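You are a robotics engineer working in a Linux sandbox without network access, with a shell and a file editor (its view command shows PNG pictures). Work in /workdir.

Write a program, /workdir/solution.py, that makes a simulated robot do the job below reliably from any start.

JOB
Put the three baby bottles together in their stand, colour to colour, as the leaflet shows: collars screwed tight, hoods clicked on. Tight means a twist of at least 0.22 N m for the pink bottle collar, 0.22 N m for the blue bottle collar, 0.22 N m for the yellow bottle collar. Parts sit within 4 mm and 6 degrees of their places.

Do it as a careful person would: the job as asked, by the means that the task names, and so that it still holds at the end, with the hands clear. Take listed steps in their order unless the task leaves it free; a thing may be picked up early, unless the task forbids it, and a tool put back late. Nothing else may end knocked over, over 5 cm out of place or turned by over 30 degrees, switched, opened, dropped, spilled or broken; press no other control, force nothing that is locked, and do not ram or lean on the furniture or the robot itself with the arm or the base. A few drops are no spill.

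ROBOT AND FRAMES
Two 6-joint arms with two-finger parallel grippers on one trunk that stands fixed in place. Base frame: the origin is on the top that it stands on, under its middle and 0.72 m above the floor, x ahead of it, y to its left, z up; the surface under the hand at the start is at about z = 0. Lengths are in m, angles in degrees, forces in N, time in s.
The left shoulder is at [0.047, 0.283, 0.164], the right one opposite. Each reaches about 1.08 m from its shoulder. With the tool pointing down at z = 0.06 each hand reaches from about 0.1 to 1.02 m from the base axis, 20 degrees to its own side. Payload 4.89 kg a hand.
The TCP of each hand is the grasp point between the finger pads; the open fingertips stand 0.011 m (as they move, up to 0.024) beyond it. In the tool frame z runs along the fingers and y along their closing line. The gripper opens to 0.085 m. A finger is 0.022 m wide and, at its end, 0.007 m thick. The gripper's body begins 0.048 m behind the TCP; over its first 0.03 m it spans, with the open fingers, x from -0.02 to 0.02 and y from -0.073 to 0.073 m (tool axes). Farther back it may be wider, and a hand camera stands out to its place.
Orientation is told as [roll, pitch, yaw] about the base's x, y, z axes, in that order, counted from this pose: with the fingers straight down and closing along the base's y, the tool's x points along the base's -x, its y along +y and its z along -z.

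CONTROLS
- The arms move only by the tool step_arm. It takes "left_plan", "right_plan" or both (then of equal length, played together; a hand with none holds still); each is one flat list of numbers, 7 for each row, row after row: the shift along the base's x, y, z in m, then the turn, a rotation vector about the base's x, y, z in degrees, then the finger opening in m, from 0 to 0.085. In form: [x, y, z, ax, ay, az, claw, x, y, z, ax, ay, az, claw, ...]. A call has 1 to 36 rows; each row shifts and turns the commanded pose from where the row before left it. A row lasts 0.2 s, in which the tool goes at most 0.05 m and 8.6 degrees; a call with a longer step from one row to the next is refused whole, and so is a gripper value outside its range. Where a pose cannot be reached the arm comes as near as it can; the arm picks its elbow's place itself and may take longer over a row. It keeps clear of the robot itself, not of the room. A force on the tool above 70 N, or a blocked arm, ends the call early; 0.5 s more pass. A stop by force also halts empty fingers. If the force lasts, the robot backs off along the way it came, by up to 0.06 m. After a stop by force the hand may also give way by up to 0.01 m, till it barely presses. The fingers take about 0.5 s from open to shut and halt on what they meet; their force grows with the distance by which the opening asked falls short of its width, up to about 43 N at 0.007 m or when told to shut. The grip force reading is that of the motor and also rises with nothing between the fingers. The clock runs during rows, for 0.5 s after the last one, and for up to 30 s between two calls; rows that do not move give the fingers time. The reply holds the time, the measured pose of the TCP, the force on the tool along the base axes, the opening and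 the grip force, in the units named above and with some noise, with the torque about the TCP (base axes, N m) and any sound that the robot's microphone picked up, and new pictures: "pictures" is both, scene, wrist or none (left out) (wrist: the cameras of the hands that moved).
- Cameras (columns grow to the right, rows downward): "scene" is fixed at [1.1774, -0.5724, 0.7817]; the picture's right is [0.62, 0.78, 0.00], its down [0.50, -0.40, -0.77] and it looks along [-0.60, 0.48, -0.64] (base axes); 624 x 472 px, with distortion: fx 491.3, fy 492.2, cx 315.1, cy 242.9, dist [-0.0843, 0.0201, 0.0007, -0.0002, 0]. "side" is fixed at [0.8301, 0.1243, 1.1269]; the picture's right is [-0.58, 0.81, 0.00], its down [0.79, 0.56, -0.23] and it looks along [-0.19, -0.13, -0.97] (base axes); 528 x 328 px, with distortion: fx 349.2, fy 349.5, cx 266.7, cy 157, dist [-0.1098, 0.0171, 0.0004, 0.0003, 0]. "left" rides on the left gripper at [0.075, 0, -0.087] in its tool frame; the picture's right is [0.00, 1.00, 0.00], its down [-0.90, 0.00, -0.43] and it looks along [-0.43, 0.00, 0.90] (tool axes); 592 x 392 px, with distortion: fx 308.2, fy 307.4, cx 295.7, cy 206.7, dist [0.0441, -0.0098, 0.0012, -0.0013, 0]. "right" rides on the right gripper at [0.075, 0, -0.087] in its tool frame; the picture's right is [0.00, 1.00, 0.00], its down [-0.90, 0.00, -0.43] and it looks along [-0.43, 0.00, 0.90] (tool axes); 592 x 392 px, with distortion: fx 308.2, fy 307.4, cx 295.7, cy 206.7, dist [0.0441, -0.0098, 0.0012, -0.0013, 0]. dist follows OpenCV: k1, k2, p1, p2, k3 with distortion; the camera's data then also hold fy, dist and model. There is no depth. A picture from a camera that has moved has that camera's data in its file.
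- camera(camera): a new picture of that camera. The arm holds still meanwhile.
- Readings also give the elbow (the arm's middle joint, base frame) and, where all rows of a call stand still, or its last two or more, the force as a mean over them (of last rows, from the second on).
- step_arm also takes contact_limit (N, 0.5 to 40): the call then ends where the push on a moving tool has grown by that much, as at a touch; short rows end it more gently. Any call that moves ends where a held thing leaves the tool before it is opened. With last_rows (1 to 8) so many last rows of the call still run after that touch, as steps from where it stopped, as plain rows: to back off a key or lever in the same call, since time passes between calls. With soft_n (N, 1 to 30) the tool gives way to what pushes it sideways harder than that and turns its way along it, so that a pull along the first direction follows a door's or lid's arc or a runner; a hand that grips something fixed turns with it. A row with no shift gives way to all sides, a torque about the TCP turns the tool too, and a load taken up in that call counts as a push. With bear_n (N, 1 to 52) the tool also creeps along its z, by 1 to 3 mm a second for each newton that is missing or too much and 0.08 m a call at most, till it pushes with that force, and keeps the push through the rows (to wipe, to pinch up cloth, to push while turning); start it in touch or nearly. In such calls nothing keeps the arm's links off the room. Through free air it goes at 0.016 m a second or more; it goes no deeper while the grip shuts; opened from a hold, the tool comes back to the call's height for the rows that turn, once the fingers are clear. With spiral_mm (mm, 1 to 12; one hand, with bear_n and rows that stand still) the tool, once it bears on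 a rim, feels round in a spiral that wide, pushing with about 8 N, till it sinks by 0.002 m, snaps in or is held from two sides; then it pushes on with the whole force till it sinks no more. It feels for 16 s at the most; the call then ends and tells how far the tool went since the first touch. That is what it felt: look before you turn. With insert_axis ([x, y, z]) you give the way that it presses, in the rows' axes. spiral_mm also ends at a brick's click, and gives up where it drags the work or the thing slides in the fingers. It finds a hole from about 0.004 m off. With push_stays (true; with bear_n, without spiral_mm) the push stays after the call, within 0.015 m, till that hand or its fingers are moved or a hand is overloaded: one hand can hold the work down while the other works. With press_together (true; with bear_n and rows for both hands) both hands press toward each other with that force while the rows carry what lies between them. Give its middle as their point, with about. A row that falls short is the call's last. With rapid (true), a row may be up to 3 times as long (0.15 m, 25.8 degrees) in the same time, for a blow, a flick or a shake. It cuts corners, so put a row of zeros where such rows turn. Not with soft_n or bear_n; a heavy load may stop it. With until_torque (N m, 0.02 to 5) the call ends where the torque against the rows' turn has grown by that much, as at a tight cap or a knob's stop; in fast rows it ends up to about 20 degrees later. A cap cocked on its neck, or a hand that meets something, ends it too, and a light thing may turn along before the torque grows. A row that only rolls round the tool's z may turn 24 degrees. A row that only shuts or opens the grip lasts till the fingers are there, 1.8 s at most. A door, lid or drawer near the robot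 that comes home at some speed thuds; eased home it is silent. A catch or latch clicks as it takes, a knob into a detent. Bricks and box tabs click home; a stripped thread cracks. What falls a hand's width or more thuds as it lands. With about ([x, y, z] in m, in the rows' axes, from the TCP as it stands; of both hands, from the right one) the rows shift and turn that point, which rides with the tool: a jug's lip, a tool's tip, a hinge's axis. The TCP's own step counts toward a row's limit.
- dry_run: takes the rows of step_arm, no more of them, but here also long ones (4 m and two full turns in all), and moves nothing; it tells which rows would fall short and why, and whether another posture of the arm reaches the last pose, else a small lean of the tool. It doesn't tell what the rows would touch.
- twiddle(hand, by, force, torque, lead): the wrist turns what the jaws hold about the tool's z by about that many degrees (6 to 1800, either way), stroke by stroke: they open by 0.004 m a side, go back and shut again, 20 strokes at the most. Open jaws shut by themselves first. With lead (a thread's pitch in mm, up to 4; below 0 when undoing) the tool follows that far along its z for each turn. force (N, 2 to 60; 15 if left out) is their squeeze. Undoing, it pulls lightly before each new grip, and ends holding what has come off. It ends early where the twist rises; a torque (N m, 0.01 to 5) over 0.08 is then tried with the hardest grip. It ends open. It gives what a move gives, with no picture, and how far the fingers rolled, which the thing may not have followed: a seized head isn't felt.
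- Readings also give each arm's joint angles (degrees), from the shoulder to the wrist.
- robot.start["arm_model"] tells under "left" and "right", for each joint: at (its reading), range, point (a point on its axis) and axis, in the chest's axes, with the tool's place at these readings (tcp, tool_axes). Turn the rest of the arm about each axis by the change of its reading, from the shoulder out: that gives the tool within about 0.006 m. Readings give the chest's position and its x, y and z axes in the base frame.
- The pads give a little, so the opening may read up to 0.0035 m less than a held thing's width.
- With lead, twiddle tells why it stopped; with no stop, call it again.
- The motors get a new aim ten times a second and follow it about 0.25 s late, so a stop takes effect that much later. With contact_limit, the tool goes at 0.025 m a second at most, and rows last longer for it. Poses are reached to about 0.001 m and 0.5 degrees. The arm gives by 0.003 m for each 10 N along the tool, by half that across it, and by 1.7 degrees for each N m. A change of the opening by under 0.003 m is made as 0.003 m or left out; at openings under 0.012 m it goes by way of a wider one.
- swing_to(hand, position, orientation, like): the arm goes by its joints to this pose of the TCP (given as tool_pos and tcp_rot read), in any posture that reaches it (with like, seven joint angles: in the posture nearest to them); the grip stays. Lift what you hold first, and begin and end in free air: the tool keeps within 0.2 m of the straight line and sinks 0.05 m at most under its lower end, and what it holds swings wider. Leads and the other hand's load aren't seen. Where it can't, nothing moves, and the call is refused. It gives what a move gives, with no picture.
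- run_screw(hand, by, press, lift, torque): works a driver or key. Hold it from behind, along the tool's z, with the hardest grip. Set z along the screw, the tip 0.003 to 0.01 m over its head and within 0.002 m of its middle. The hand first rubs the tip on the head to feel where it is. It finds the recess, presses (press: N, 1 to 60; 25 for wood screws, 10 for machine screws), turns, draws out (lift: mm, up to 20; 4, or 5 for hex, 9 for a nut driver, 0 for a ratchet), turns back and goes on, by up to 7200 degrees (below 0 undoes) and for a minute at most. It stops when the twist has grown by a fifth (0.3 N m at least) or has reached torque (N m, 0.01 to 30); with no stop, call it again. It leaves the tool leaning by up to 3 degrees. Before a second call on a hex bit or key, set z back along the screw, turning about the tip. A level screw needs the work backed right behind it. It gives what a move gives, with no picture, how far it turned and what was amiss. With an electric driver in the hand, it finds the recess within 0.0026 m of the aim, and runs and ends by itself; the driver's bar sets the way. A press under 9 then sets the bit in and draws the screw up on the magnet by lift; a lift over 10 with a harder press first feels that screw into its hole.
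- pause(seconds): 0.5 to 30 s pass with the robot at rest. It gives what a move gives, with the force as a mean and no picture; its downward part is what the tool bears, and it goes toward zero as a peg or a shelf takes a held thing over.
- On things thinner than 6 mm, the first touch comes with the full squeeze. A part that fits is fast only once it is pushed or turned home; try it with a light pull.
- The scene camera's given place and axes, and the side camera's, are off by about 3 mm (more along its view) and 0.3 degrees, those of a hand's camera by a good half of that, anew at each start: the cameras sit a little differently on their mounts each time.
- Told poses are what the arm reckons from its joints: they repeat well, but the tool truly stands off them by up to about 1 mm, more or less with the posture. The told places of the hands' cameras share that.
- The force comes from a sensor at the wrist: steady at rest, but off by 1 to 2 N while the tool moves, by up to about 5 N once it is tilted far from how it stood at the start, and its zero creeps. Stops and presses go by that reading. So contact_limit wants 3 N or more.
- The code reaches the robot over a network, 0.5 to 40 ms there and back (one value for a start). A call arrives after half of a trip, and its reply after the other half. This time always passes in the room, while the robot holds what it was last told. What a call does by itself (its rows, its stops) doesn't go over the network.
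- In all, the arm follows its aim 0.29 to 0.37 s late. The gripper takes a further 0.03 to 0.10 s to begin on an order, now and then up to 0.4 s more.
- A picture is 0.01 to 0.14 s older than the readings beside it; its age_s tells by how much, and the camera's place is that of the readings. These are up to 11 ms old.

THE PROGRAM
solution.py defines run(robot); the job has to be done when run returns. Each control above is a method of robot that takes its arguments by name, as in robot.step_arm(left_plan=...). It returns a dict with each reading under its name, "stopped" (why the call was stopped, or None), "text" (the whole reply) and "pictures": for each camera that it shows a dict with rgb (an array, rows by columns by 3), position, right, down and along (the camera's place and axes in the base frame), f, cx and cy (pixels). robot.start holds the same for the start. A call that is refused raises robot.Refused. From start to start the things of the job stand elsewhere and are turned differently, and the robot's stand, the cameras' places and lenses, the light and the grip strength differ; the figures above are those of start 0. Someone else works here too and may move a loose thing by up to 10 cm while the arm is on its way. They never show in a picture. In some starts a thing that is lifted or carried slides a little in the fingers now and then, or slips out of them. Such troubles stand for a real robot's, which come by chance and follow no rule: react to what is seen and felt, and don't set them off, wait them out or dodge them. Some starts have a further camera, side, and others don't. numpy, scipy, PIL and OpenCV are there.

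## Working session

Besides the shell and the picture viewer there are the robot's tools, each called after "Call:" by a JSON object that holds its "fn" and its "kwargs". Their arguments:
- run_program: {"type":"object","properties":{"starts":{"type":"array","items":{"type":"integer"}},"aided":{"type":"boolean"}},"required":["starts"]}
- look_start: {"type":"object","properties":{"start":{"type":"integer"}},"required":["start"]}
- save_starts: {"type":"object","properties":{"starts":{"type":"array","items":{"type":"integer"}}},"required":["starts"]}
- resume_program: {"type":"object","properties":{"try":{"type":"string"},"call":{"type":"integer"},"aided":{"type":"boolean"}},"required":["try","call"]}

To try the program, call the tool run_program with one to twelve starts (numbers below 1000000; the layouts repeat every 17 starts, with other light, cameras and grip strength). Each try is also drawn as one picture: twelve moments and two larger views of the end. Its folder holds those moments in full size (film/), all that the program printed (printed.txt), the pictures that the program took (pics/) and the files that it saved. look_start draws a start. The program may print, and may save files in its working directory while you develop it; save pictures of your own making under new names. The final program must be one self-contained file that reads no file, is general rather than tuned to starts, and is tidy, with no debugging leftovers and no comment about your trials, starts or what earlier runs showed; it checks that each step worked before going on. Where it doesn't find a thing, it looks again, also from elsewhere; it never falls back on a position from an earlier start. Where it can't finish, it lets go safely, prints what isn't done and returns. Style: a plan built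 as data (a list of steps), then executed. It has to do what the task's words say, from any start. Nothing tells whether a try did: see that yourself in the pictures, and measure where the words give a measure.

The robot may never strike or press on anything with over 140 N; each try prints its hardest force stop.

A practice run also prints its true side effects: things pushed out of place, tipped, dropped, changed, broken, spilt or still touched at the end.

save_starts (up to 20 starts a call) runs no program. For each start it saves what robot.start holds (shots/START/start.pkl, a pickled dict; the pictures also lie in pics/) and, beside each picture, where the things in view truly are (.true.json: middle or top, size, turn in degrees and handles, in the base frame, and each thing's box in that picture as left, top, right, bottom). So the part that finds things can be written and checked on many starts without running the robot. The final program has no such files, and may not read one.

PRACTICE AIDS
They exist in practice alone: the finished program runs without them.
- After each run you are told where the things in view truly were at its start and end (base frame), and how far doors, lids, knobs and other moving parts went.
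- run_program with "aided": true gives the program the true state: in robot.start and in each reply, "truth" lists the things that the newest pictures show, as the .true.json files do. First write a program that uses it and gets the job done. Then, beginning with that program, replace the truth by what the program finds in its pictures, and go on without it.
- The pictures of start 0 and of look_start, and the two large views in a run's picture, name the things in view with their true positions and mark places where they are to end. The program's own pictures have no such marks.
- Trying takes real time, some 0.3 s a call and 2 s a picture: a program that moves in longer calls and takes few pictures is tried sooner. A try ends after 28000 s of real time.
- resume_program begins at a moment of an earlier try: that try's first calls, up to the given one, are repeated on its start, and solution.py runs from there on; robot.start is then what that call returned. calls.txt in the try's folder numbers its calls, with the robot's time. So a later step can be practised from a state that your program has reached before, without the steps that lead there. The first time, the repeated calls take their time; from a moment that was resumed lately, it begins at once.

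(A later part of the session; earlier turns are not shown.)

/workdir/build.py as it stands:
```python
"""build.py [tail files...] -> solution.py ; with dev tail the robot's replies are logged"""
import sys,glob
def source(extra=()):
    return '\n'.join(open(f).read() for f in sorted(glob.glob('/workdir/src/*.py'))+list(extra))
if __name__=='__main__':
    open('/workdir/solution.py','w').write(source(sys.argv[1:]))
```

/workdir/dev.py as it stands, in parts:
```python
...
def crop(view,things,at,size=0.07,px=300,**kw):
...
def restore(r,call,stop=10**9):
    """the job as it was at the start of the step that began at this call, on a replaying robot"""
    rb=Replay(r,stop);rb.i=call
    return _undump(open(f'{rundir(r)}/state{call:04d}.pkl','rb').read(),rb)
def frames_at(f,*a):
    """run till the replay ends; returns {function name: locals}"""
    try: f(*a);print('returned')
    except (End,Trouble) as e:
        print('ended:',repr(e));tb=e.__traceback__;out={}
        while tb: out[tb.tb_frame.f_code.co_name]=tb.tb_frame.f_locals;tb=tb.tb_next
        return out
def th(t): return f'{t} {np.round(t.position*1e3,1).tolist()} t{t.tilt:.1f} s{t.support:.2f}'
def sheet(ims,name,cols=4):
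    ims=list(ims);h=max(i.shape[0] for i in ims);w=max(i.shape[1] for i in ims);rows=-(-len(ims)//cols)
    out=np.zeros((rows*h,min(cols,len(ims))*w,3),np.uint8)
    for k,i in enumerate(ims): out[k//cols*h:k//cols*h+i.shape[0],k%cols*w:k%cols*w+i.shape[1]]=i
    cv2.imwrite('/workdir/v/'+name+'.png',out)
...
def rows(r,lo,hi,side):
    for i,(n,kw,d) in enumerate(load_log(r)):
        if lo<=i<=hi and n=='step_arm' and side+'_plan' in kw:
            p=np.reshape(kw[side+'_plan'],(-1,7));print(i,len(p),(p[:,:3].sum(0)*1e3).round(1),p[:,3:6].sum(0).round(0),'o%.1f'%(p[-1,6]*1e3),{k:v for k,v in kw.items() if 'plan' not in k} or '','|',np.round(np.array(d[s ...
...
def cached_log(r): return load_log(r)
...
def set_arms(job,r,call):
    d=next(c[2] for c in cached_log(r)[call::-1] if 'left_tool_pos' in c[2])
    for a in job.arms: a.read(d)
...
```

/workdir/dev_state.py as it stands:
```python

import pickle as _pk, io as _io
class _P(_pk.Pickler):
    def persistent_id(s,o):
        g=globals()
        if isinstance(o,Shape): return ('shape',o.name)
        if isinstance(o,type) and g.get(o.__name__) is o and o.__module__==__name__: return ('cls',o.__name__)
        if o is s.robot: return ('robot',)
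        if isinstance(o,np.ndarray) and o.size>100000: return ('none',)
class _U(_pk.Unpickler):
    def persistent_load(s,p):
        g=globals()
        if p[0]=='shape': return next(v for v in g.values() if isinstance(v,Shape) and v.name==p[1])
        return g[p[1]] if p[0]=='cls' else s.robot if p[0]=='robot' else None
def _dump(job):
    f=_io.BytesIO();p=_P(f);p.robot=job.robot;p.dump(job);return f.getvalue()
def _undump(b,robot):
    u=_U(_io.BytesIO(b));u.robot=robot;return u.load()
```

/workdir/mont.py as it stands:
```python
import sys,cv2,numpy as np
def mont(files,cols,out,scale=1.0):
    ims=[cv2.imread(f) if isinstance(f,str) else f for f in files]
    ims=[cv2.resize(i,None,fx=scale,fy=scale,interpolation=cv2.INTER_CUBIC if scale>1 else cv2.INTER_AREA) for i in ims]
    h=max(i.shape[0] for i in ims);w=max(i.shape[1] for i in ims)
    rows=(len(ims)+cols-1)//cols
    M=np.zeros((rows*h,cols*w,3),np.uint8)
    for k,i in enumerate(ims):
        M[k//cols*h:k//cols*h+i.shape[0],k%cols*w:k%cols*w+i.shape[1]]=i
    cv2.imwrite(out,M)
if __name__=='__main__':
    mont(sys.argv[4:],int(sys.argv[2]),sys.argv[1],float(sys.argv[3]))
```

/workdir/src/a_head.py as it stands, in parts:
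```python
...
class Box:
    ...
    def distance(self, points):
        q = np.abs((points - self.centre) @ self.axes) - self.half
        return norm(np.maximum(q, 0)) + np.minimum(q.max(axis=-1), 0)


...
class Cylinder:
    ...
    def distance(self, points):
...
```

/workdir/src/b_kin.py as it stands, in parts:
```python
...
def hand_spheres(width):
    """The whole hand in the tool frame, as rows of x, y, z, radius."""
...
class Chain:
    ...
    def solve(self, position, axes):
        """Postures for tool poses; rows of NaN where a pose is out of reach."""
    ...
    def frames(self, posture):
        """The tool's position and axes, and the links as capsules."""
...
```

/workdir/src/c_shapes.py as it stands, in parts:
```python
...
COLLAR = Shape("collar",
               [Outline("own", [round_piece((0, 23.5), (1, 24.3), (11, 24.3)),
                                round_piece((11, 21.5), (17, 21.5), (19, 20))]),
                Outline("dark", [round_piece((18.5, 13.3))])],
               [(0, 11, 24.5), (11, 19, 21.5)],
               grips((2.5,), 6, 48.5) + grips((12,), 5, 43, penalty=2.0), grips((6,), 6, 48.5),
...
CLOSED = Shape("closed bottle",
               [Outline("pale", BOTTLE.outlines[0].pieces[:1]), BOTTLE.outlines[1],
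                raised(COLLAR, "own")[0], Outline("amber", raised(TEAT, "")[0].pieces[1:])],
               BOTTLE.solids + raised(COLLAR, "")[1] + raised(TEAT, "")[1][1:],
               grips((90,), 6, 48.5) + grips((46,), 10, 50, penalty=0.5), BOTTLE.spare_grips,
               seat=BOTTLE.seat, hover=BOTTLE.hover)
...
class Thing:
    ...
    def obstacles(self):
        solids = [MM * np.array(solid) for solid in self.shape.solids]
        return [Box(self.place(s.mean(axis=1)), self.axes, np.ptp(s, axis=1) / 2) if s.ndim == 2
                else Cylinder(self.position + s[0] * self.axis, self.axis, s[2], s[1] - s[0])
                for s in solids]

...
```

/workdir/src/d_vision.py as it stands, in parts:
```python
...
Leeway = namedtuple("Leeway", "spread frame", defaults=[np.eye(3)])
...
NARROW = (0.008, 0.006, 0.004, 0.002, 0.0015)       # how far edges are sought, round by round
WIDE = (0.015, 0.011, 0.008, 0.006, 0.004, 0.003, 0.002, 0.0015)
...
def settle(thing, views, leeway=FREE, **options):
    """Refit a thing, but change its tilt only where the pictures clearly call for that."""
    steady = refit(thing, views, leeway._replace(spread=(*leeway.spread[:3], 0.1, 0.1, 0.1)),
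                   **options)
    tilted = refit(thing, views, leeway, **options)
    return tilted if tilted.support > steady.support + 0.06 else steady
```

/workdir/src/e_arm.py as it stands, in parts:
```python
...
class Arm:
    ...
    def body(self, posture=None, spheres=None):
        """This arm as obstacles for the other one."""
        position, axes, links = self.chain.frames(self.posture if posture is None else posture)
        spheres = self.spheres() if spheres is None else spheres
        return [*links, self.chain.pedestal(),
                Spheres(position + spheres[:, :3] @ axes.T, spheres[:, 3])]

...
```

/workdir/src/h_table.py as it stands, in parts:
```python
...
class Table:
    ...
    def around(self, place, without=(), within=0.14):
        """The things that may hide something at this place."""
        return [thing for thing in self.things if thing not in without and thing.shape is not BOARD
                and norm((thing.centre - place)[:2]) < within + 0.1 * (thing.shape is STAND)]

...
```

```bash
cd /workdir && cat runs/022_start5/printed.txt | head -40; awk '/put collar yellow/{f=1} f' runs/022_start5/trace.txt | cut -c1-220 | head -70
```

```text
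put collar (pink): the pink collar has been moved
blue collar: 0.49 N m
put collar (yellow): the yellow collar does not sit right
pink collar: 0.71 N m
put collar (yellow): the teat is not in its place
put collar (yellow): there is no place to put the yellow collar down
put collar (yellow): there is no place to put the yellow collar down
put collar (yellow): there is no place to put the yellow collar down
put collar (yellow): there is no place to put the yellow collar down
put hood (pink): there is no place to put the yellow collar down
put hood (blue): there is no place to put the yellow collar down
put hood (pink): there is no place to put the yellow collar down
put hood (blue): there is no place to put the yellow collar down
put hood (pink): there is no place to put the yellow collar down
put hood (blue): there is no place to put the yellow collar down
put hood (pink): there is no place to put the yellow collar down
put hood (blue): there is no place to put the yellow collar down
put hood (pink): there is no place to put the yellow collar down
put hood (blue): there is no place to put the yellow collar down
put hood (pink): there is no place to put the yellow collar down
put hood (blue): there is no place to put the yellow collar down
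stopped: there is no place to put the yellow collar down
not done: put collar (yellow), screw collar (yellow), tighten closed bottle (yellow), put hood (pink), press hood (pink), put hood (blue), press hood (blue), put hood (yellow), press hood (yellow)
[325] > put collar yellow
[325] > inspect yellow collar left
    = yellow collar [609.9, 223.9, 11.1] t1.2 s0.86
[329] > grasp yellow collar
      fit approach 1 yellow collar [609.1, 224.4, 12.3] t0.5 s0.85 d[-0.8, 0.4, 1.2]
      fit approach 3 yellow collar [609.8, 224.3, 11.4] t0.0 s0.86 d[-0.2, 0.2, 0.3]
      fit approach 3 yellow collar [609.7, 224.0, 11.3] t1.1 s0.87 d[-0.2, 0.1, 0.2]
    = ('left', 0.0488, 'slant', 0, 'h2 cost1.1', 'yellow collar [609.8, 224.3, 11.4] t0.0 s0.86')
[336] > align left yellow
      fit refit_load 2 yellow collar [447.3, 53.6, 154.5] t0.1 s0.35 d[0.8, -0.1, -8.5]
      fit refit_load 2 yellow collar [445.6, 53.9, 157.1] t11.4 s0.46 d[0.9, -0.2, -6.1]
      fit follow_stand 2 stand [438.7, -30.2, 0.0] t0.3 s0.59 d[-0.1, 0.5, 0.0]
      fit refit_stacked 2 teat [446.5, 54.0, 105.9] t0.0 s0.46 d[0.4, -0.6, -0.1]
      fit refit_load 2 yellow collar [446.1, 53.8, 148.5] t0.1 s0.52 d[-0.0, 0.0, 0.1]
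      fit refit_load 2 yellow collar [445.8, 53.9, 148.7] t1.1 s0.53 d[-0.2, 0.0, 0.3]
      fit follow_stand 2 stand [438.9, -30.4, -0.0] t0.3 s0.57 d[0.1, -0.2, -0.0]
      fit refit_stacked 2 teat [446.1, 53.7, 105.9] t0.1 s0.37 d[-0.4, -0.1, -0.1]
[343] > lower left yellow collar
    = True 2.4
      fit follow_stand 2 stand [439.0, -30.4, -0.0] t0.3 s0.58 d[0.1, -0.0, -0.0]
      fit deliver 2 yellow collar [445.1, 53.9, 100.6] t0.0 s0.65 d[-1.1, 0.2, 3.1]
      fit deliver 2 yellow collar [446.4, 54.1, 101.5] t7.6 s0.72 d[-1.0, 0.1, 3.9]
[349] !! put the yellow collar does not sit right
[349] > let_go
[355] > check_stack yellow collar
      fit follow_stand 3 stand [439.5, -30.5, 0.1] t0.3 s0.74 d[0.5, -0.1, 0.1]
      fit check_stack 3 yellow collar [445.6, 53.9, 101.5] t0.0 s0.73 d[-1.2, 0.4, 4.0]
      fit check_stack 3 yellow collar [446.5, 53.6, 101.8] t6.2 s0.75 d[-1.2, 0.2, 4.3]
    = (['yellow bottle', 'vent', 'teat'], ['yellow collar [445.6, 53.9, 101.5] t0.0 s0.73'])
[361] > put collar pink
[361] > inspect pink collar left
    = pink collar [523.2, 463.4, 1.2] t1.5 s0.86
[365] > grasp pink collar
      fit approach 1 pink collar [522.7, 463.0, 2.0] t0.9 s0.88 d[-0.5, -0.3, 0.8]
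      fit approach 3 pink collar [523.1, 462.9, 1.5] t0.0 s0.88 d[-0.1, -0.2, 0.3]
      fit approach 3 pink collar [523.0, 463.2, 1.4] t1.4 s0.88 d[-0.1, -0.1, 0.2]
    = ('left', 0.0488, 'slant', 0, 'h2 cost1.0', 'pink collar [523.1, 462.9, 1.5] t0.0 s0.88')
[372] > align left pink
      fit refit_load 2 pink collar [423.2, -116.6, 162.2] t0.2 s0.80 d[0.1, -0.4, -0.9]
      fit refit_load 2 pink collar [423.3, -117.4, 161.2] t3.7 s0.84 d[0.1, -0.6, -1.9]
      fit follow_stand 2 stand [438.4, -31.0, -0.0] t0.3 s0.66 d[-1.0, -0.5, -0.0]
      fit refit_stacked 2 teat [421.6, -116.6, 105.7] t0.1 s0.50 d[0.2, 0.5, -0.1]
[376] > lower left pink collar
    = True -0.4
      fit follow_stand 2 stand [438.3, -31.2, -0.0] t0.3 s0.64 d[-0.1, -0.3, -0.0]
      fit deliver 2 pink collar [420.4, -115.3, 97.1] t0.0 s0.80 d[-1.1, 1.6, -0.4]
      fit deliver 2 pink collar [420.5, -114.8, 97.4] t2.5 s0.83 d[-1.1, 1.7, -0.1]
[384] > screw collar pink
      fit refit_stacked 1 pink collar [421.0, -114.8, 97.6] t0.0 s0.85 d[0.6, 0.4, 0.1]
      fit screw 2 pink collar [421.8, -114.4, 92.5] t0.0 s0.81 d[0.9, 0.4, -0.0]
      fit screw 2 pink collar [422.0, -114.0, 92.8] t2.4 s0.78 d[0.9, 0.4, 0.3]
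[405] > tighten closed bottle pink
[405] > put closed bottle pink
[406] > grasp pink closed bottle
      fit refit_stacked 1 pink closed bottle [422.3, -114.0, 5.1] t0.2 s0.50 d[1.3, 0.8, 0.1]
    = ('left', 0.0483, 'slant', 0, 'h90 cost0.0', 'pink closed bottle [422.3, -114.0, 5.0] t0.2 s0.64')
[411] > grasp pink closed bottle
      fit refit_stacked 1 pink closed bottle [421.5, -113.3, 5.0] t0.2 s0.32 d[-0.8, 0.7, -0.0]
    = ('right', 0.0492, 'slant', 70, 'h38 cost2.4', 'pink closed bottle [421.5, -113.3, 5.0] t0.2 s0.64')
[416] > twist left
    = 0.7109904798063578
[426] > put collar yellow
[427] > grasp yellow collar
      fit approach 1 yellow collar [447.5, 55.7, 95.6] t6.1 s0.78 d[2.7, 1.7, -6.0]
      fit approach 1 yellow collar [447.8, 55.7, 94.7] t0.0 s0.77 d[3.4, 2.6, -6.8]
      fit approach 1 yellow collar [447.3, 55.7, 95.9] t7.0 s0.78 d[2.6, 1.5, -5.7]
    = ('left', 0.0488, 'slant', 0, 'h2 cost2.1', 'yellow collar [447.8, 55.7, 94.7] t0.0 s0.77')
[434] > align left yellow
      fit refit_load 2 yellow collar [442.9, 55.0, 165.4] t0.2 s0.77 d[-2.7, 2.2, 1.9]
      fit refit_load 2 yellow collar [442.8, 55.2, 165.7] t1.6 s0.76 d[-2.7, 2.2, 2.2]
```

```bash
cd /workdir && cat > t30.py <<'E'
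from dev import *
r='022_start5'
rows(r,329,349,'left')
L=cached_log(r)
for i in list(range(335,360))+list(range(426,442)):
    print(i,L[i][0],[(t['name'],np.round(np.array(t['centre'])*1e3,1).tolist(),t.get('tilt')) for t in L[i][2].get('truth',[]) if t['name'] in('yellow bottle collar','yellow feeding bottle')])
rows(r,376,380,'left')
rows(r,426,442,'left')
E
python3 t30.py | cut -c1-240; awk '/put collar yellow/{f=1} f' runs/022_start5/trace.txt | cut -c1-220 | sed -n 71,85p
```

```text
330 4 [ 29.9 -22.1 -68.1] [14. 14. -5.] o66.5  | [610.3 225.5  95.1] F [-0.3  0.4  0.3] T [-0.06 -0.03  0.  ] w66.5 0.1  
332 2 [ -0.5  -1.2 -18. ] [ 1. -0.  0.] o66.5  | [609.3 224.5  76.5] F [-0.1 -0.2  0.7] T [0.04 0.01 0.01] w66.5 0.0  
333 11 [  0.5  -0.2 -41.4] [-0. -0. -0.] o66.5 {'contact_limit': 6} | [609.2 224.2  35.3] F [0.2 0.3 0.3] T [-0.03  0.02  0.02] w66.5 0.1  
334 2 [0. 0. 0.] [0. 0. 0.] o0.0  | [609.3 224.3  35.5] F [0.1 0.1 0.5] T [0.   0.01 0.01] w48.8 40.5  
335 6 [ 0.  0. 60.] [0. 0. 0.] o0.0  | [609.4 224.2  94.9] F [ 0.3  0.4 -0.2] T [-0.07  0.07 -0.02] w48.8 40.4  
336 9 [-163.2 -170.    91.8] [-0.  0. 40.] o0.0  | [446.3  53.7 186.9] F [0.3 0.1 0.4] T [0.   0.06 0.03] w48.8 41.0  
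340 4 [-4.9  1.2 -9.5] [ -2. -11.  -0.] o0.0  | [441.4  54.7 177.6] F [ 0.1  0.2 -0.2] T [-0.01  0.03  0.02] w48.8 40.8  
343 1 [-0.1 -0.2 -0.5] [ 0. -0.  0.] o0.0  | [441.2  54.8 176.6] F [ 0.4 -0.1  0. ] T [0.03 0.09 0.  ] w48.8 40.6  
344 21 [  0.   0. -51.] [0. 0. 0.] o0.0 {'contact_limit': 4} | [441.4  54.9 131.2] F [0.1 0.1 0.3] T [0.   0.07 0.03] w48.8 41.0 stopped in row 21 (left hand): the force on the tool changed 
345 10 [0. 0. 0.] [0. 0. 0.] o0.0 {'bear_n': 7, 'insert_axis': [0, 0, -1]} | [441.1  54.4 129. ] F [ 0.4 -0.2  4.7] T [-0.02  0.13  0.02] w48.8 40.4  
346 2 [0. 0. 0.] [0. 0. 0.] o66.5  | [441.1  54.4 128.9] F [-0.2  0.3 -0.1] T [-0.06  0.    0.01] w66.5 0.1  
347 4 [-11.6   2.1  58.8] [0. 0. 0.] o66.5  | [429.8  56.4 185.8] F [-0.1  0.3 -0.6] T [-0.04  0.   -0.02] w66.5 0.1  
335 step_arm [('yellow feeding bottle', [445.0, 54.0, 54.0], 0), ('yellow bottle collar', [610.0, 224.0, 79.0], 0)]
336 step_arm [('yellow feeding bottle', [445.0, 54.0, 54.0], 0), ('yellow bottle collar', [447.0, 54.0, 171.0], 0)]
337 camera [('yellow feeding bottle', [445.0, 54.0, 54.0], 0), ('yellow bottle collar', [447.0, 54.0, 171.0], 0)]
338 step_arm [('yellow feeding bottle', [445.0, 54.0, 54.0], 0), ('yellow bottle collar', [447.0, 54.0, 171.0], 0)]
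339 camera [('yellow feeding bottle', [445.0, 54.0, 54.0], 0), ('yellow bottle collar', [447.0, 54.0, 171.0], 0)]
340 step_arm [('yellow feeding bottle', [445.0, 54.0, 54.0], 0), ('yellow bottle collar', [445.0, 54.0, 162.0], 11)]
341 camera [('yellow feeding bottle', [445.0, 54.0, 54.0], 0), ('yellow bottle collar', [445.0, 54.0, 162.0], 11)]
342 camera [('yellow feeding bottle', [445.0, 54.0, 54.0], 0), ('yellow bottle collar', [445.0, 54.0, 162.0], 11)]
343 step_arm [('yellow feeding bottle', [445.0, 54.0, 54.0], 0), ('yellow bottle collar', [445.0, 54.0, 161.0], 11)]
344 step_arm [('yellow feeding bottle', [445.0, 54.0, 54.0], 0), ('yellow bottle collar', [445.0, 54.0, 116.0], 10)]
345 step_arm [('yellow feeding bottle', [445.0, 54.0, 54.0], 1), ('yellow bottle collar', [445.0, 54.0, 114.0], 4)]
346 step_arm [('yellow feeding bottle', [445.0, 54.0, 54.0], 0), ('yellow bottle collar', [445.0, 54.0, 111.0], 6)]
347 step_arm [('yellow feeding bottle', [445.0, 54.0, 54.0], 0), ('yellow bottle collar', [445.0, 54.0, 111.0], 6)]
348 camera [('yellow feeding bottle', [445.0, 54.0, 54.0], 0), ('yellow bottle collar', [445.0, 54.0, 111.0], 6)]
349 camera [('yellow feeding bottle', [445.0, 54.0, 54.0], 0), ('yellow bottle collar', [445.0, 54.0, 111.0], 6)]
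350 step_arm [('yellow feeding bottle', [445.0, 54.0, 54.0], 0), ('yellow bottle collar', [445.0, 54.0, 111.0], 6)]
351 step_arm [('yellow feeding bottle', [445.0, 54.0, 54.0], 0), ('yellow bottle collar', [445.0, 54.0, 111.0], 6)]
352 step_arm [('yellow feeding bottle', [445.0, 54.0, 54.0], 0), ('yellow bottle collar', [445.0, 54.0, 111.0], 6)]
353 step_arm [('yellow feeding bottle', [445.0, 54.0, 54.0], 0), ('yellow bottle collar', [445.0, 54.0, 111.0], 6)]
354 step_arm [('yellow feeding bottle', [445.0, 54.0, 54.0], 0), ('yellow bottle collar', [445.0, 54.0, 111.0], 6)]
355 step_arm [('yellow feeding bottle', [445.0, 54.0, 54.0], 0), ('yellow bottle collar', [445.0, 54.0, 111.0], 6)]
356 step_arm [('yellow feeding bottle', [445.0, 54.0, 54.0], 0), ('yellow bottle collar', [445.0, 54.0, 111.0], 6)]
357 camera [('yellow feeding bottle', [445.0, 54.0, 54.0], 0), ('yellow bottle collar', [445.0, 54.0, 111.0], 6)]
358 step_arm [('yellow feeding bottle', [445.0, 54.0, 54.0], 0), ('yellow bottle collar', [445.0, 54.0, 111.0], 6)]
359 camera [('yellow feeding bottle', [445.0, 54.0, 54.0], 0), ('yellow bottle collar', [445.0, 54.0, 111.0], 6)]
426 step_arm [('yellow feeding bottle', [445.0, 54.0, 54.0], 0), ('yellow bottle collar', [445.0, 54.0, 107.0], 0)]
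427 step_arm [('yellow feeding bottle', [445.0, 54.0, 54.0], 0), ('yellow bottle collar', [445.0, 54.0, 107.0], 0)]
428 step_arm [('yellow feeding bottle', [445.0, 54.0, 54.0], 0), ('yellow bottle collar', [445.0, 54.0, 107.0], 0)]
429 camera [('yellow feeding bottle', [445.0, 54.0, 54.0], 0), ('yellow bottle collar', [445.0, 54.0, 107.0], 0)]
430 step_arm [('yellow feeding bottle', [445.0, 54.0, 54.0], 0), ('yellow bottle collar', [445.0, 54.0, 107.0], 0)]
431 step_arm [('yellow feeding bottle', [445.0, 54.0, 54.0], 0), ('yellow bottle collar', [445.0, 54.0, 107.0], 0)]
432 step_arm [('yellow feeding bottle', [445.0, 54.0, 54.0], 0), ('yellow bottle collar', [445.0, 54.0, 107.0], 0)]
433 step_arm [('yellow feeding bottle', [445.0, 54.0, 114.0], 0), ('yellow bottle collar', [445.0, 55.0, 167.0], 0)]
434 step_arm [('yellow feeding bottle', [443.0, 55.0, 122.0], 0), ('yellow bottle collar', [443.0, 55.0, 175.0], 0)]
435 camera [('yellow feeding bottle', [443.0, 55.0, 122.0], 0), ('yellow bottle collar', [443.0, 55.0, 175.0], 0)]
436 step_arm [('yellow feeding bottle', [443.0, 55.0, 122.0], 0), ('yellow bottle collar', [443.0, 55.0, 175.0], 0)]
437 camera [('yellow feeding bottle', [443.0, 55.0, 122.0], 0), ('yellow bottle collar', [443.0, 55.0, 175.0], 0)]
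438 step_arm [('yellow feeding bottle', [443.0, 55.0, 122.0], 0), ('yellow bottle collar', [443.0, 55.0, 175.0], 0)]
439 step_arm [('yellow feeding bottle', [443.0, 55.0, 122.0], 0), ('yellow bottle collar', [443.0, 55.0, 175.0], 0)]
440 step_arm [('yellow feeding bottle', [443.0, 55.0, 122.0], 0), ('yellow bottle collar', [443.0, 55.0, 175.0], 0)]
441 step_arm [('yellow feeding bottle', [443.0, 55.0, 122.0], 0), ('yellow bottle collar', [443.0, 55.0, 175.0], 0)]
376 2 [ -1.6   0.  -14.2] [-0. -0. -0.] o0.0  | [ 421.1 -115.9  172.7] F [0.4 0.1 0.5] T [-0.01  0.07  0.03] w48.8 40.1  
377 21 [  0.    0.  -51.6] [0. 0. 0.] o0.0 {'contact_limit': 4} | [ 421.2 -116.2  127.3] F [0.  0.2 0.4] T [-0.04  0.03  0.03] w48.8 40.6 stopped in row 20 (left hand): the force on the tool changed 
378 11 [0. 0. 0.] [0. 0. 0.] o0.0 {'bear_n': 7, 'insert_axis': [0, 0, -1]} | [ 422.1 -116.3  126.5] F [-0.2  0.8  6.7] T [0.05 0.02 0.04] w48.8 40.8  
379 8 [0. 0. 0.] [0. 0. 0.] o0.0 {'bear_n': 7, 'insert_axis': [0, 0, -1], 'spiral_mm': 3} | [ 420.8 -115.   121.7] F [-1.1  1.8  7.8] T [-0.03  0.02  0.  ] w48.8 40.7  
380 2 [0. 0. 0.] [0. 0. 0.] o66.5  | [ 420.8 -114.8  121.7] F [-0.2  0.2  0.8] T [-0.04 -0.01  0.01] w66.7 0.1  
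428 11 [ 22.1 166.8   7.3] [-1.  0. 83.] o66.5  | [444.1  53.3 185.8] F [ 0.4 -0.1  0.1] T [0.01 0.08 0.  ] w67.2 0.0  
430 3 [  3.7   2.4 -25.4] [0. 0. 0.] o66.5  | [447.6  55.  159.6] F [0.  0.6 0.4] T [-0.09  0.03  0.03] w67.2 0.1  
431 11 [  0.2   0.7 -41.2] [-1. -0.  0.] o66.5 {'contact_limit': 6} | [447.9  56.5 119. ] F [0.  0.4 0.9] T [-0.04  0.03  0.03] w67.2 0.0  
432 2 [0. 0. 0.] [0. 0. 0.] o0.0  | [447.6  56.7 119.3] F [0.3 0.1 0.6] T [-0.04  0.05  0.01] w48.8 40.4  
433 6 [ 0.  0. 60.] [0. 0. 0.] o0.0  | [447.4  56.9 179.1] F [ 0.2  0.5 -0.7] T [-0.09  0.03  0.01] w48.8 40.4  
434 11 [-1.8 -4.2  7.6] [  0.  -0. -80.] o0.0  | [445.6  52.7 187.3] F [ 0.1  0.7 -0.5] T [-0.11  0.05  0.01] w48.8 40.5  
440 2 [0. 0. 0.] [0. 0. 0.] o0.0  | [445.7  52.7 187.3] F [ 0.2  0.6 -0.9] T [-0.09  0.06  0.01] w48.8 40.6  
      fit follow_stand 2 stand [439.1, -30.3, 0.0] t0.3 s0.47 d[0.9, 0.9, 0.0]
      fit refit_stacked 2 teat [443.9, 55.4, 106.1] t0.1 s0.03 d[-2.5, 1.8, -0.0]
[437] !! align the teat is not in its place
[437] !! put the teat is not in its place
[437] > let_go
[440] > set_down left
[441] !! set_down there is no place to put the yellow collar down
[441] !! let_go there is no place to put the yellow collar down
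[441] > let_go
[443] > set_down left
[443] !! set_down there is no place to put the yellow collar down
[443] !! let_go there is no place to put the yellow collar down
[443] > let_go
[445] > set_down left
[445] !! set_down there is no place to put the yellow collar down
```

```bash
cd /workdir && cat > t32.py <<'E'
from dev import *
r='022_start5'
job=restore(r,325,340)
f=frames_at(job.put,COLLAR,'yellow')
al=f['align'];views=al['views'];arm=al['arm'];load=al['load']
good=Thing(COLLAR,'yellow',np.array([.4465,.0538,.1620]),np.eye(3))
among=job.around(arm.position)
lee=Leeway((0.005, 0.0004, 0.005, 1, 10, 1), arm.axes)
for reaches in (WIDE,NARROW,NARROW[2:],NARROW[3:]):
    print(th(settle(good,views,lee,reaches=reaches,among=among)))
for v in views: print(th(settle(good,[v],lee,reaches=NARROW,among=among)))
sheet([crop(v,ts,good.centre,0.05,450) for ts in ([],[good,load]) for v in views],'a',2)
E
python3 t32.py
```

```text
ended: End('end of log')
yellow collar [447.3, 53.7, 154.5] t8.7 s0.44
yellow collar [445.5, 54.0, 157.1] t11.5 s0.46
yellow collar [447.0, 53.7, 160.8] t0.0 s0.52
yellow collar [446.8, 53.7, 161.9] t0.0 s0.49
yellow collar [450.1, 53.2, 151.6] t0.0 s0.46
yellow collar [447.0, 53.7, 160.2] t0.0 s0.47
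```

View /workdir/v/a.png

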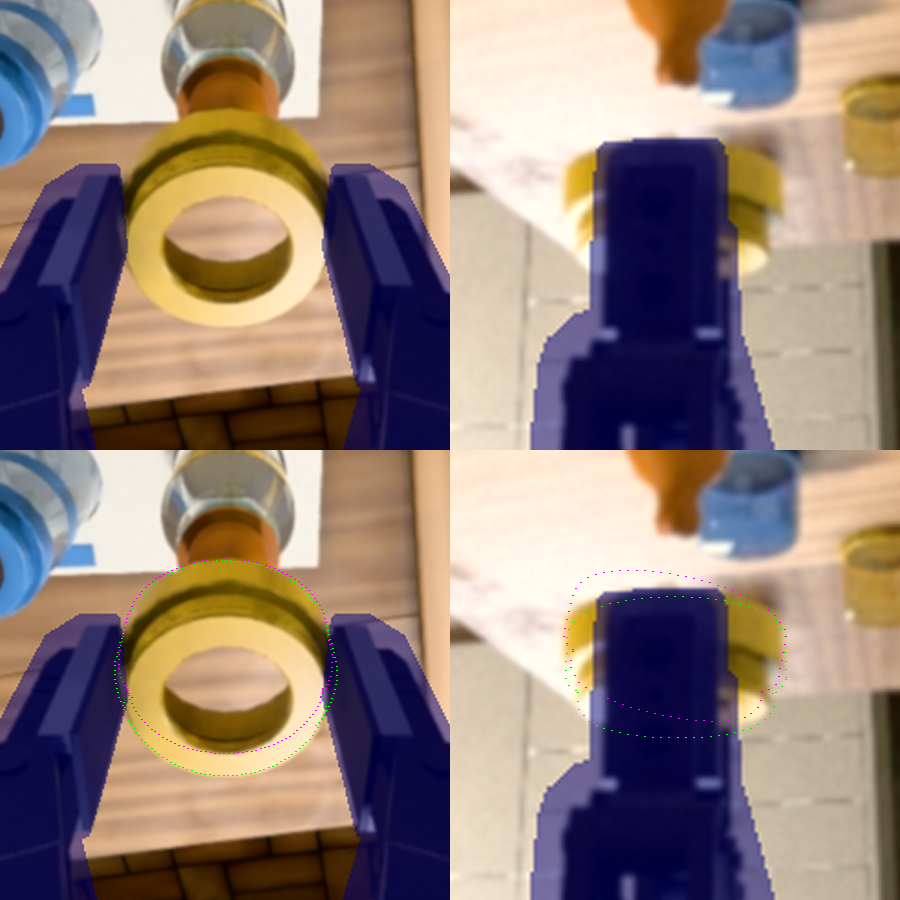

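```bash
cd /workdir && grep -n '!!\|slide_leaflet\|twist\|cpu' runs/022_start0/trace.txt | cut -c1-200; grep -n 'free way\|cpu' runs/022_start11/trace.txt | cut -c1-200; awk '/tighten closed bottle blue/{f=1} f' runs/022_start0/trace.txt | cut -c1-200 | head -40
```

```text
30:[70] !! put the right arm finds no free way
210:[308] > twist left
241:[371] !! grasp the fingers met something on their way to the blue closed bottle
242:[371] !! tighten the fingers met something on their way to the blue closed bottle
250:[385] > slide_leaflet left
281:[447] > twist right
291:[468] > twist right
354:cpu 116.488051293
220:[266] !! inspect the left arm finds no free way
221:[266] !! put the left arm finds no free way
223:[268] !! let_go the left arm finds no free way
295:cpu 139.062377664
[361] > tighten closed bottle blue
[361] > put closed bottle blue
[362] > grasp blue closed bottle
      fit refit_stacked 1 blue closed bottle [470.8, 14.0, 5.1] t0.0 s0.61 d[0.5, -0.7, 0.1]
    = ('left', 0.0477, 'slant', 0, 'h90 cost0.0', 'blue closed bottle [470.8, 14.0, 5.0] t0.0 s0.78')
[367] > grasp blue closed bottle
      fit refit_stacked 1 blue closed bottle [471.0, 14.3, 5.0] t0.0 s0.44 d[0.2, 0.2, 0.0]
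[371] !! grasp the fingers met something on their way to the blue closed bottle
[371] !! tighten the fingers met something on their way to the blue closed bottle
[371] > let_go
[378] > check_stack blue closed bottle
      fit follow_stand 3 stand [473.6, 20.6, -0.0] t0.2 s0.69 d[-0.1, -1.8, -0.0]
      fit check_stack 3 blue closed bottle [470.4, 14.2, 5.6] t0.0 s0.58 d[-0.4, 1.7, 0.6]
      fit check_stack 3 blue closed bottle [470.3, 13.2, 5.6] t0.7 s0.60 d[-0.4, 1.5, 0.6]
    = (['blue closed bottle'], [])
[384] > put collar yellow
[385] > slide_leaflet left
    = (array([ 0.002, -0.02 ,  0.   ]), array([ 0.008, -0.017,  0.005]), np.float64(0.8502967245946773))
[394] > inspect yellow collar left
    = yellow collar [660.2, 277.5, 7.7] t15.7 s0.86
[398] > grasp yellow collar
      fit approach 1 yellow collar [660.4, 278.3, 9.1] t16.4 s0.83 d[0.3, 0.8, 1.4]
      fit approach 3 yellow collar [660.3, 277.7, 8.0] t15.7 s0.86 d[0.1, 0.2, 0.4]
      fit approach 3 yellow collar [660.2, 277.8, 8.1] t15.9 s0.86 d[0.1, 0.2, 0.5]
    = ('left', 0.0483, 'slant', 0, 'h2 cost1.3', 'yellow collar [660.3, 277.7, 8.0] t15.7 s0.86')
[405] > align left yellow
      fit refit_load 2 yellow collar [390.5, 42.1, 161.8] t0.2 s0.86 d[-0.6, -0.4, -1.4]
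      fit refit_load 2 yellow collar [390.3, 42.1, 161.8] t0.2 s0.86 d[-0.7, -0.5, -1.4]
      fit follow_stand 2 stand [473.6, 20.6, -0.0] t0.2 s0.70 d[0.0, 0.0, -0.0]
      fit refit_stacked 2 teat [390.7, 42.3, 106.0] t0.0 s0.80 d[-0.2, -0.1, 0.0]
[409] > lower left yellow collar
    = True 0.9
      fit follow_stand 2 stand [473.5, 20.5, 0.0] t0.2 s0.67 d[-0.1, -0.0, 0.0]
      fit deliver 2 yellow collar [390.9, 42.8, 98.5] t0.0 s0.82 d[0.3, 0.5, 1.0]
      fit deliver 2 yellow collar [390.8, 43.1, 98.7] t2.1 s0.82 d[0.4, 0.6, 1.1]
[415] > screw collar yellow
      fit refit_stacked 1 yellow collar [391.1, 43.0, 97.6] t0.0 s0.77 d[0.2, 0.2, 0.1]
      fit screw 2 yellow collar [391.8, 42.5, 93.9] t0.0 s0.84 d[0.7, -0.5, 1.4]
      fit screw 2 yellow collar [391.7, 42.9, 94.0] t2.1 s0.83 d[0.5, -0.4, 1.5]
[436] > tighten closed bottle yellow
```

```bash
cd /workdir && cat > t30.py <<'E'
from dev import *
r='022_start0'
rows(r,366,372,'right')
print(cached_log(r)[371][2]['text'][:700])
rows(r,308,320,'left');rows(r,447,456,'right');rows(r,468,480,'right')
rows('022_start5',416,424,'left')
job=restore(r,361,372);f=frames_at(job.tighten,CLOSED,'blue')
arm=f['approach']['arm'];pos,ax=f['approach']['position'],f['approach']['axes'];set_arms(job,r,371)
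print(pos,arm.position)
sp=hand_spheres(arm.width);hand=arm.position+sp[:,:3]@arm.axes.T
for t in job.things:
    for o in t.obstacles():
        g=o.distance(hand)-sp[:,3]
        if g.min()<0.015: print(t,g.min(),sp[g.argmin()])
for k,o in enumerate(arm.other.body()):
    g=o.distance(hand)-sp[:,3];print(k,g.min().round(3),sp[g.argmin()])
E
python3 t30.py | cut -c1-240; sed -n 15,32p runs/022_start0/trace.txt | cut -c1-200
```

```text
368 20 [ 126.5  422.2 -388.1] [ 79.  16. -40.] o68.0  | [457.7 -51.4  67.1] F [4.2 2.2 1.9] T [-0.28  0.26  0.47] w69.3 0.0  
370 2 [ 4.5 16.7 -6. ] [-0. -0. -0.] o68.0  | [463.1 -34.5  61.7] F [4.1 1.7 1.9] T [-0.24  0.24  0.45] w69.3 0.2  
371 11 [  6.1  38.6 -15. ] [-0. -0. -0.] o68.0 {'contact_limit': 6} | [464.7 -17.8  69.8] F [4.3 2.2 1.5] T [-0.22  0.25  0.48] w69.3 0.0 stopped in row 7 (right hand): the arm was blocked (forearm  
time_s: 761.0
left_tool_pos: [0.4706, 0.0134, 0.1168]
left_tcp_rot: [0.0, -0.4, 69.5]
left_ft_force: [0.1, -0.4, -0.3]
left_wrist_torque: [0.07, 0.04, 0.01]
left_gripper_width: 0.0477
left_gripper_force: 42.7
left_joint angles: [31.5, 18.0, 0.0, 104.2, 122.1, 90.4, 101.0]
left_elbow: [0.1691, 0.345, 0.5681]
right_tool_pos: [0.4647, -0.0178, 0.0698]
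right_tcp_rot: [0.4, 70.0, -99.8]
right_ft_force: [4.3, 2.2, 1.5]
right_wrist_torque: [-0.22, 0.25, 0.48]
right_gripper_width: 0.0693
right_gripper_force: 0.0
right_joint angles: [6.8, 41.8, 0.0, 135.0, 215.6, 26.0, 131.7]
right_elbow: [0.34, -0.3798, 0.481]
right joints allow a turn about the tool's z of: [40.0, -300.0]
the right forearm leant on
309 2 [0. 0. 0.] [0. 0. 0.] o66.5  | [551.6 -11.9 116.2] F [ 0.   0.1 -0.4] T [-0.03 -0.01  0.01] w66.9 0.1  
310 3 [0. 0. 0.] [0. 0. 0.] o66.5  | [551.6 -11.9 116.2] F [ 0.3  0.  -0.6] T [-0.01  0.03  0.01] w66.9 0.0  
311 2 [0. 0. 0.] [0. 0. 0.] o0.0  | [551.6 -11.9 116.4] F [-0.1  0.1 -0.4] T [-0.11 -0.04  0.13] w48.9 42.9  
312 35 [0. 0. 0.] [  0.   0. -28.] o0.0 {'until_torque': 0.25} | [551.8 -11.9 116.4] F [0.4 0.  0.3] T [-0.12  0.03  0.05] w48.9 42.7 stopped in row 3 (left hand): the torque grew by the amount  
313 1 [0. 0. 0.] [ 0.  0. -1.] o0.0  | [552.  -11.8 116.4] F [1.3 0.2 0.1] T [-0.19  0.11  0.27] w48.9 42.8  
314 1 [0. 0. 0.] [ 0.  0. -1.] o0.0  | [551.9 -11.7 116.4] F [ 1.2 -0.2 -0.3] T [-0.11  0.11  0.69] w48.9 43.2  
315 2 [0. 0. 0.] [0. 0. 0.] o66.5  | [551.9 -11.8 116.4] F [ 0.4  0.  -0.5] T [-0.01  0.05  0.  ] w66.9 0.1  
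316 5 [-0.4 -0.  60. ] [0. 0. 0.] o66.5  | [551.5 -11.6 176.1] F [ 0.4  0.3 -0.7] T [-0.04  0.05 -0.01] w66.9 0.0  
319 14 [-261.4  277.1  279.7] [-0.  0. 27.] o66.5  | [289.7 265.2 455.9] F [ 0.5  0.  -0.6] T [ 0.02  0.05 -0.01] w66.9 0.1  
448 2 [0. 0. 0.] [0. 0. 0.] o66.5  | [391.   42.6 116.4] F [ 0.3 -0.1  0.5] T [0.02 0.02 0.01] w66.9 0.0  
449 3 [0. 0. 0.] [ 0. -0. -0.] o66.5  | [390.9  42.6 116.3] F [0.  0.  0.6] T [ 0.02 -0.02  0.01] w66.9 0.1  
450 2 [0. 0. 0.] [0. 0. 0.] o0.0  | [390.9  42.5 116.3] F [-1.5 -1.6  1.8] T [ 0.   -0.03 -0.01] w48.9 43.0  
451 36 [0. 0. 0.] [  0.  -0. -28.] o0.0 {'until_torque': 0.25} | [391.   42.5 116.4] F [-0.4 -0.5  1.5] T [-0.12  0.06  0.11] w48.9 42.7 stopped in row 3 (right hand): the torque grew by the amount 
452 1 [0. 0. 0.] [ 0. -0. -1.] o0.0  | [390.8  42.4 116.3] F [-0.3 -0.3  1.1] T [-0.19  0.12  0.21] w48.9 43.0  
453 1 [0. 0. 0.] [ 0. -0. -1.] o0.0  | [390.7  42.2 116.3] F [ 0.8 -0.3  0. ] T [-0.06  0.13  0.38] w48.9 42.7  
454 2 [0. 0. 0.] [0. 0. 0.] o66.5  | [390.8  42.3 116.4] F [0.  0.  0.1] T [0.01 0.   0.02] w66.9 0.1  
455 5 [-0.2  0.2 60. ] [0. 0. 0.] o66.5  | [390.9  42.3 176.6] F [0.  0.1 0. ] T [ 0.01 -0.02  0.02] w66.9 0.0  
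469 2 [0. 0. 0.] [0. 0. 0.] o66.5  | [469.5  14.2 116.7] F [ 0.1 -0.3  0.4] T [0.04 0.   0.01] w66.3 0.0  
470 3 [0. 0. 0.] [-0. -0. -0.] o66.5  | [469.5  14.2 116.7] F [ 0.1 -0.2  0.3] T [0.04 0.   0.01] w66.3 0.0  
471 2 [0. 0. 0.] [0. 0. 0.] o0.0  | [469.4  14.  116.8] F [-2.2 -1.7  2.8] T [ 0.11 -0.18 -0.02] w48.9 43.3  
472 36 [0. 0. 0.] [ -0.  -0. -28.] o0.0 {'until_torque': 0.25} | [469.2  13.9 116.8] F [1.  0.3 0.4] T [-0.06  0.22  0.15] w48.9 42.5 stopped in row 4 (right hand): the torque grew by the amount 
473 1 [0. 0. 0.] [-0. -0. -1.] o0.0  | [469.1  14.  116.8] F [-0.1 -0.1  0.8] T [-0.15  0.23  0.25] w48.9 42.7  
474 1 [0. 0. 0.] [-0. -0. -1.] o0.0  | [469.   13.9 116.8] F [ 0.8 -0.1  0.5] T [0.   0.26 0.45] w48.9 43.0  
475 2 [0. 0. 0.] [0. 0. 0.] o66.5  | [469.1  13.9 116.8] F [ 0.3 -0.1  0.4] T [0.03 0.04 0.01] w66.3 0.0  
476 5 [ 0.3  0.1 60. ] [0. 0. 0.] o66.5  | [469.5  13.9 176.7] F [ 0.4 -0.1 -0.2] T [0.03 0.05 0.01] w66.3 0.1  
479 20 [-137.4 -487.4  279.2] [ 0. -0. 24.] o66.5  | [ 331.9 -473.1  455.5] F [ 0.4 -0.1  0. ] T [0.03 0.06 0.01] w66.3 0.0  
417 2 [0. 0. 0.] [0. 0. 0.] o66.5  | [ 421.7 -114.   117.3] F [0.3 0.6 0.4] T [-0.09  0.08  0.01] w67.2 0.1  
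418 3 [0. 0. 0.] [ 0.  0. -0.] o66.5  | [ 421.7 -114.   117.3] F [0.3 0.2 0.1] T [-0.04  0.09  0.01] w67.2 0.1  
419 2 [0. 0. 0.] [0. 0. 0.] o0.0  | [ 422.3 -113.5  117.6] F [2.2 2.7 0.8] T [ 0.14 -0.06 -0.15] w48.3 40.5  
420 35 [0. 0. 0.] [  0.   0. -28.] o0.0 {'until_torque': 0.25} | [ 422.5 -113.7  117.7] F [1.7 0.5 0.2] T [-0.04  0.05 -0.02] w48.3 40.1 stopped in row 4 (left hand): the torque grew by the amount  
421 1 [0. 0. 0.] [ 0.  0. -1.] o0.0  | [ 422.5 -113.7  117.7] F [0.8 0.  0. ] T [-0.06  0.13  0.35] w48.3 40.9  
422 1 [0. 0. 0.] [ 0.  0. -1.] o0.0  | [ 422.5 -113.7  117.8] F [ 0.6 -0.2  0.2] T [-0.18  0.12  0.72] w48.3 40.7  
423 2 [0. 0. 0.] [0. 0. 0.] o66.5  | [ 422.5 -113.8  117.7] F [0.3 0.3 0.3] T [-0.04  0.07  0.01] w67.2 0.1  
424 5 [-0.5 -0.2 60. ] [0. 0. 0.] o66.5  | [ 422.3 -113.6  178.1] F [0.2 0.5 0.2] T [-0.07  0.05 -0.02] w67.2 0.1  
ended: Trouble('the fingers met something on their way to the blue closed bottle')
[0.4692 0.0041 0.0467] [ 0.4647 -0.0178  0.0698]
pink closed bottle 0.013461099622195688 [0.009  0.0481 0.0112 0.    ]
blue closed bottle 0.01176656973345823 [0.011  0.0347 0.0162 0.    ]
0 0.467 [ 0.007  -0.0587 -0.0298  0.009 ]
1 0.472 [ 0.007  -0.0587 -0.0298  0.009 ]
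2 0.522 [ 0.079  0.    -0.096  0.025]
3 0.245 [ 0.079  0.    -0.096  0.025]
4 0.169 [ 0.079  0.    -0.096  0.025]
5 0.131 [ 0.079  0.    -0.096  0.025]
6 0.047 [ 0.079  0.    -0.096  0.025]
7 0.472 [ 0.009  -0.0481  0.0112  0.    ]
8 -0.009 [ 0.079  0.    -0.096  0.025]
      fit refit_load 2 pink bottle [551.3, -13.2, 50.6] t0.4 s0.58 d[0.4, 0.0, -1.2]
      fit follow_stand 2 stand [472.6, 20.2, -0.0] t0.2 s0.85 d[0.3, 0.1, -0.0]
[53] > lower left pink bottle
    = True 1.1
      fit follow_stand 2 stand [472.7, 20.1, -0.0] t0.1 s0.80 d[0.1, -0.1, -0.0]
      fit deliver 2 pink bottle [551.1, -13.5, 5.7] t0.0 s0.54 d[-0.0, -0.2, 0.7]
      fit deliver 2 pink bottle [550.6, -12.6, 5.8] t0.8 s0.53 d[-0.2, 0.1, 0.8]
[59] > put bottle blue
[59] > inspect blue bottle right
    = blue bottle [434.4, -449.9, 26.5] t90.6 s0.75
[64] > grasp blue bottle
      fit approach 1 blue bottle [434.8, -451.2, 24.6] t90.3 s0.67 d[0.1, -1.3, -1.6]
      fit approach 3 blue bottle [434.3, -450.2, 26.2] t90.6 s0.73 d[-0.1, -0.4, -0.3]
      fit approach 3 blue bottle [434.4, -450.2, 26.4] t90.7 s0.73 d[-0.2, -0.3, -0.1]
    = ('right', 0.0327, 'slant', 84, 'h85 cost7.9', 'blue bottle [434.3, -450.2, 26.2] t90.6 s0.73')
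[70] !! put the right arm finds no free way
[70] > let_go
[72] > set_down right
```

```bash
cd /workdir && cat > t30.py <<'E'
from dev import *
r='022_start0'
print(cached_log(r)[371][2]['text'][600:],cached_log(r)[371][2]['stopped'])
job=restore(r,361,372);f=frames_at(job.tighten,CLOSED,'blue')
arm=f['approach']['arm'];pos,ax=f['approach']['position'],f['approach']['axes']
for c in (368,370,371):
    set_arms(job,r,c)
    _,_,links=arm.chain.frames(arm.posture)
    print(c,arm.posture,[(l.start.round(3),l.end.round(3),l.radius) for l in links[3:6]])
print('goal',arm.chain.solve(pos,ax),[(l.start.round(3),l.end.round(3),l.radius) for l in arm.chain.frames(arm.chain.solve(pos,ax))[2][3:6]])
print([th(t) for t in job.things])
E
python3 t30.py | cut -c1-1240; grep -rh "leant on" runs/*/printed.txt | head
```

```text
8, 0.481]
right joints allow a turn about the tool's z of: [40.0, -300.0]
the right forearm leant on something, up to 80 N
chest position: [-0.0001, 0.0, 0.164]
chest axes: [[1.0, 0.0, 0.0], [0.0, 1.0, 0.0], [0.0, 0.0, 1.0]]
hardest press of base, trunk or arm so far: 78 N
stops so far: 1
stopped in row 7 (right hand): the arm was blocked (forearm on something outside); the commanded pose is now the measured one stopped in row 7 (right hand): the arm was blocked (forearm on something outside); the commanded pose is now the measured one
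ended: Trouble('the fingers met something on their way to the blue closed bottle')
368 [  1.6642  39.4005 139.8695 -29.3378  22.9824 121.5489] [(array([ 0.33 , -0.412,  0.492]), array([ 0.335, -0.412,  0.1  ]), 0.046), (array([ 0.335, -0.433,  0.1  ]), array([ 0.331, -0.278,  0.1  ]), 0.048), (array([ 0.313, -0.279,  0.091]), array([ 0.418, -0.276,  0.15 ]), 0.048)]
370 [  4.2496  42.0645 136.9233 -34.3742  24.3554 126.9745] [(array([ 0.344, -0.399,  0.48 ]), array([ 0.351, -0.398,  0.088]), 0.046), (array([ 0.352, -0.419,  0.088]), array([ 0.341, -0.265,  0.088]), 0.048), (array([ 0.324, -0.266,  0.076]), array([ 0.423, -0.259,  0.144]), 0.048)]
371 [  6.7854  41.7134 135.0545 -38.7929  26.0277 131.6682] [(array([ 0.341, -0.387,  0.481]), array([ 0.363, -0.384,  0.09 ]), 0.046), (array([ 0.365, -0.405,  0.09 ]), array([ 0.347, -0.251,  0.09 ]), 0.048), (array([ 0.331, -0.253,  0.077]), array([ 0.424, -0.242,  0.153]), 0.048)]
goal [  9.8515  47.2263 130.8558 -43.2433  27.9578 136.7754] [(array([ 0.367, -0.367,  0.453]), array([ 0.38 , -0.364,  0.061]), 0.046), (array([ 0.384, -0.385,  0.061]), array([ 0.357, -0.232,  0.061]), 0.048), (array([ 0.343, -0.235,  0.047]), array([ 0.429, -0.22 ,  0.129]), 0.048)]
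['leaflet [291.4, 40.0, 5.2] t58.2 s0.77', 'stand [473.7, 22.3, 0.0] t0.2 s0.65', 'board [508.1, -304.3, -0.0] t0.1 s0.74', 'board [508.2, 265.6, -0.1] t0.0 s0.74', 'post [512.0, -306.0, 10.0] t0.0 s1.18', 'post [512.0, -222.0, 10.0] t0.0 s1.07', 'post [512.0, -386.0, 10.0] t0.0 s1.07', 'yellow bottle [390.6, 43.9, 4.9] t0.1 s0.61', 'vent [391.5, 44.3, 39.0] t0.0 s0.84', 'teat [391.0, 44.1, 106.0] t0.0 s0.73', 'pink closed bottle [552.8, -8.7, 5.0] t0.1 s0.54', 'blue hood [448.6, 282.3, 9.6] t0.7 s0.70', 'yellow collar [659.1, 277.0, 6.8] t15.7 s0.74', 'pink hood [364.7, 373.4, 3.9] t17.2 s0.67', 'yellow hood [513.0, 404.0, 4.4] t14.2 s0.67', 'blue closed bottle [471.0, 14.3, 5.0] t0.0 s0.78']
the right wrist leant on something, up to 14 N
```

```bash
cd /workdir && ls runs/022_start0/film runs/022_start0 | head -60; grep -n "^37[01]\b" runs/022_start0/calls.txt | cut -c1-200; grep -rn "leant on" runs/*/printed.txt | head
```

```text
runs/022_start0:
calls.txt
film
film.png
log.pkl
pics
printed.txt
solution.py
state0038.pkl
state0059.pkl
state0083.pkl
state0105.pkl
state0129.pkl
state0150.pkl
state0171.pkl
state0192.pkl
state0213.pkl
state0234.pkl
state0255.pkl
state0276.pkl
state0297.pkl
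state0318.pkl
state0340.pkl
state0361.pkl
state0384.pkl
state0415.pkl
state0436.pkl
state0457.pkl
state0478.pkl
state0500.pkl
state0506.pkl
state0527.pkl
state0534.pkl
state0555.pkl
trace.txt

runs/022_start0/film:
00_0s.png
01_36s.png
02_86s.png
03_131s.png
04_206s.png
05_294s.png
06_372s.png
07_517s.png
08_712s.png
09_883s.png
10_1035s.png
11_1163s.png
370:370 758.3 s step_arm
371:371 761.0 s step_arm
runs/008_start5/printed.txt:19:the right wrist leant on something, up to 14 N
```

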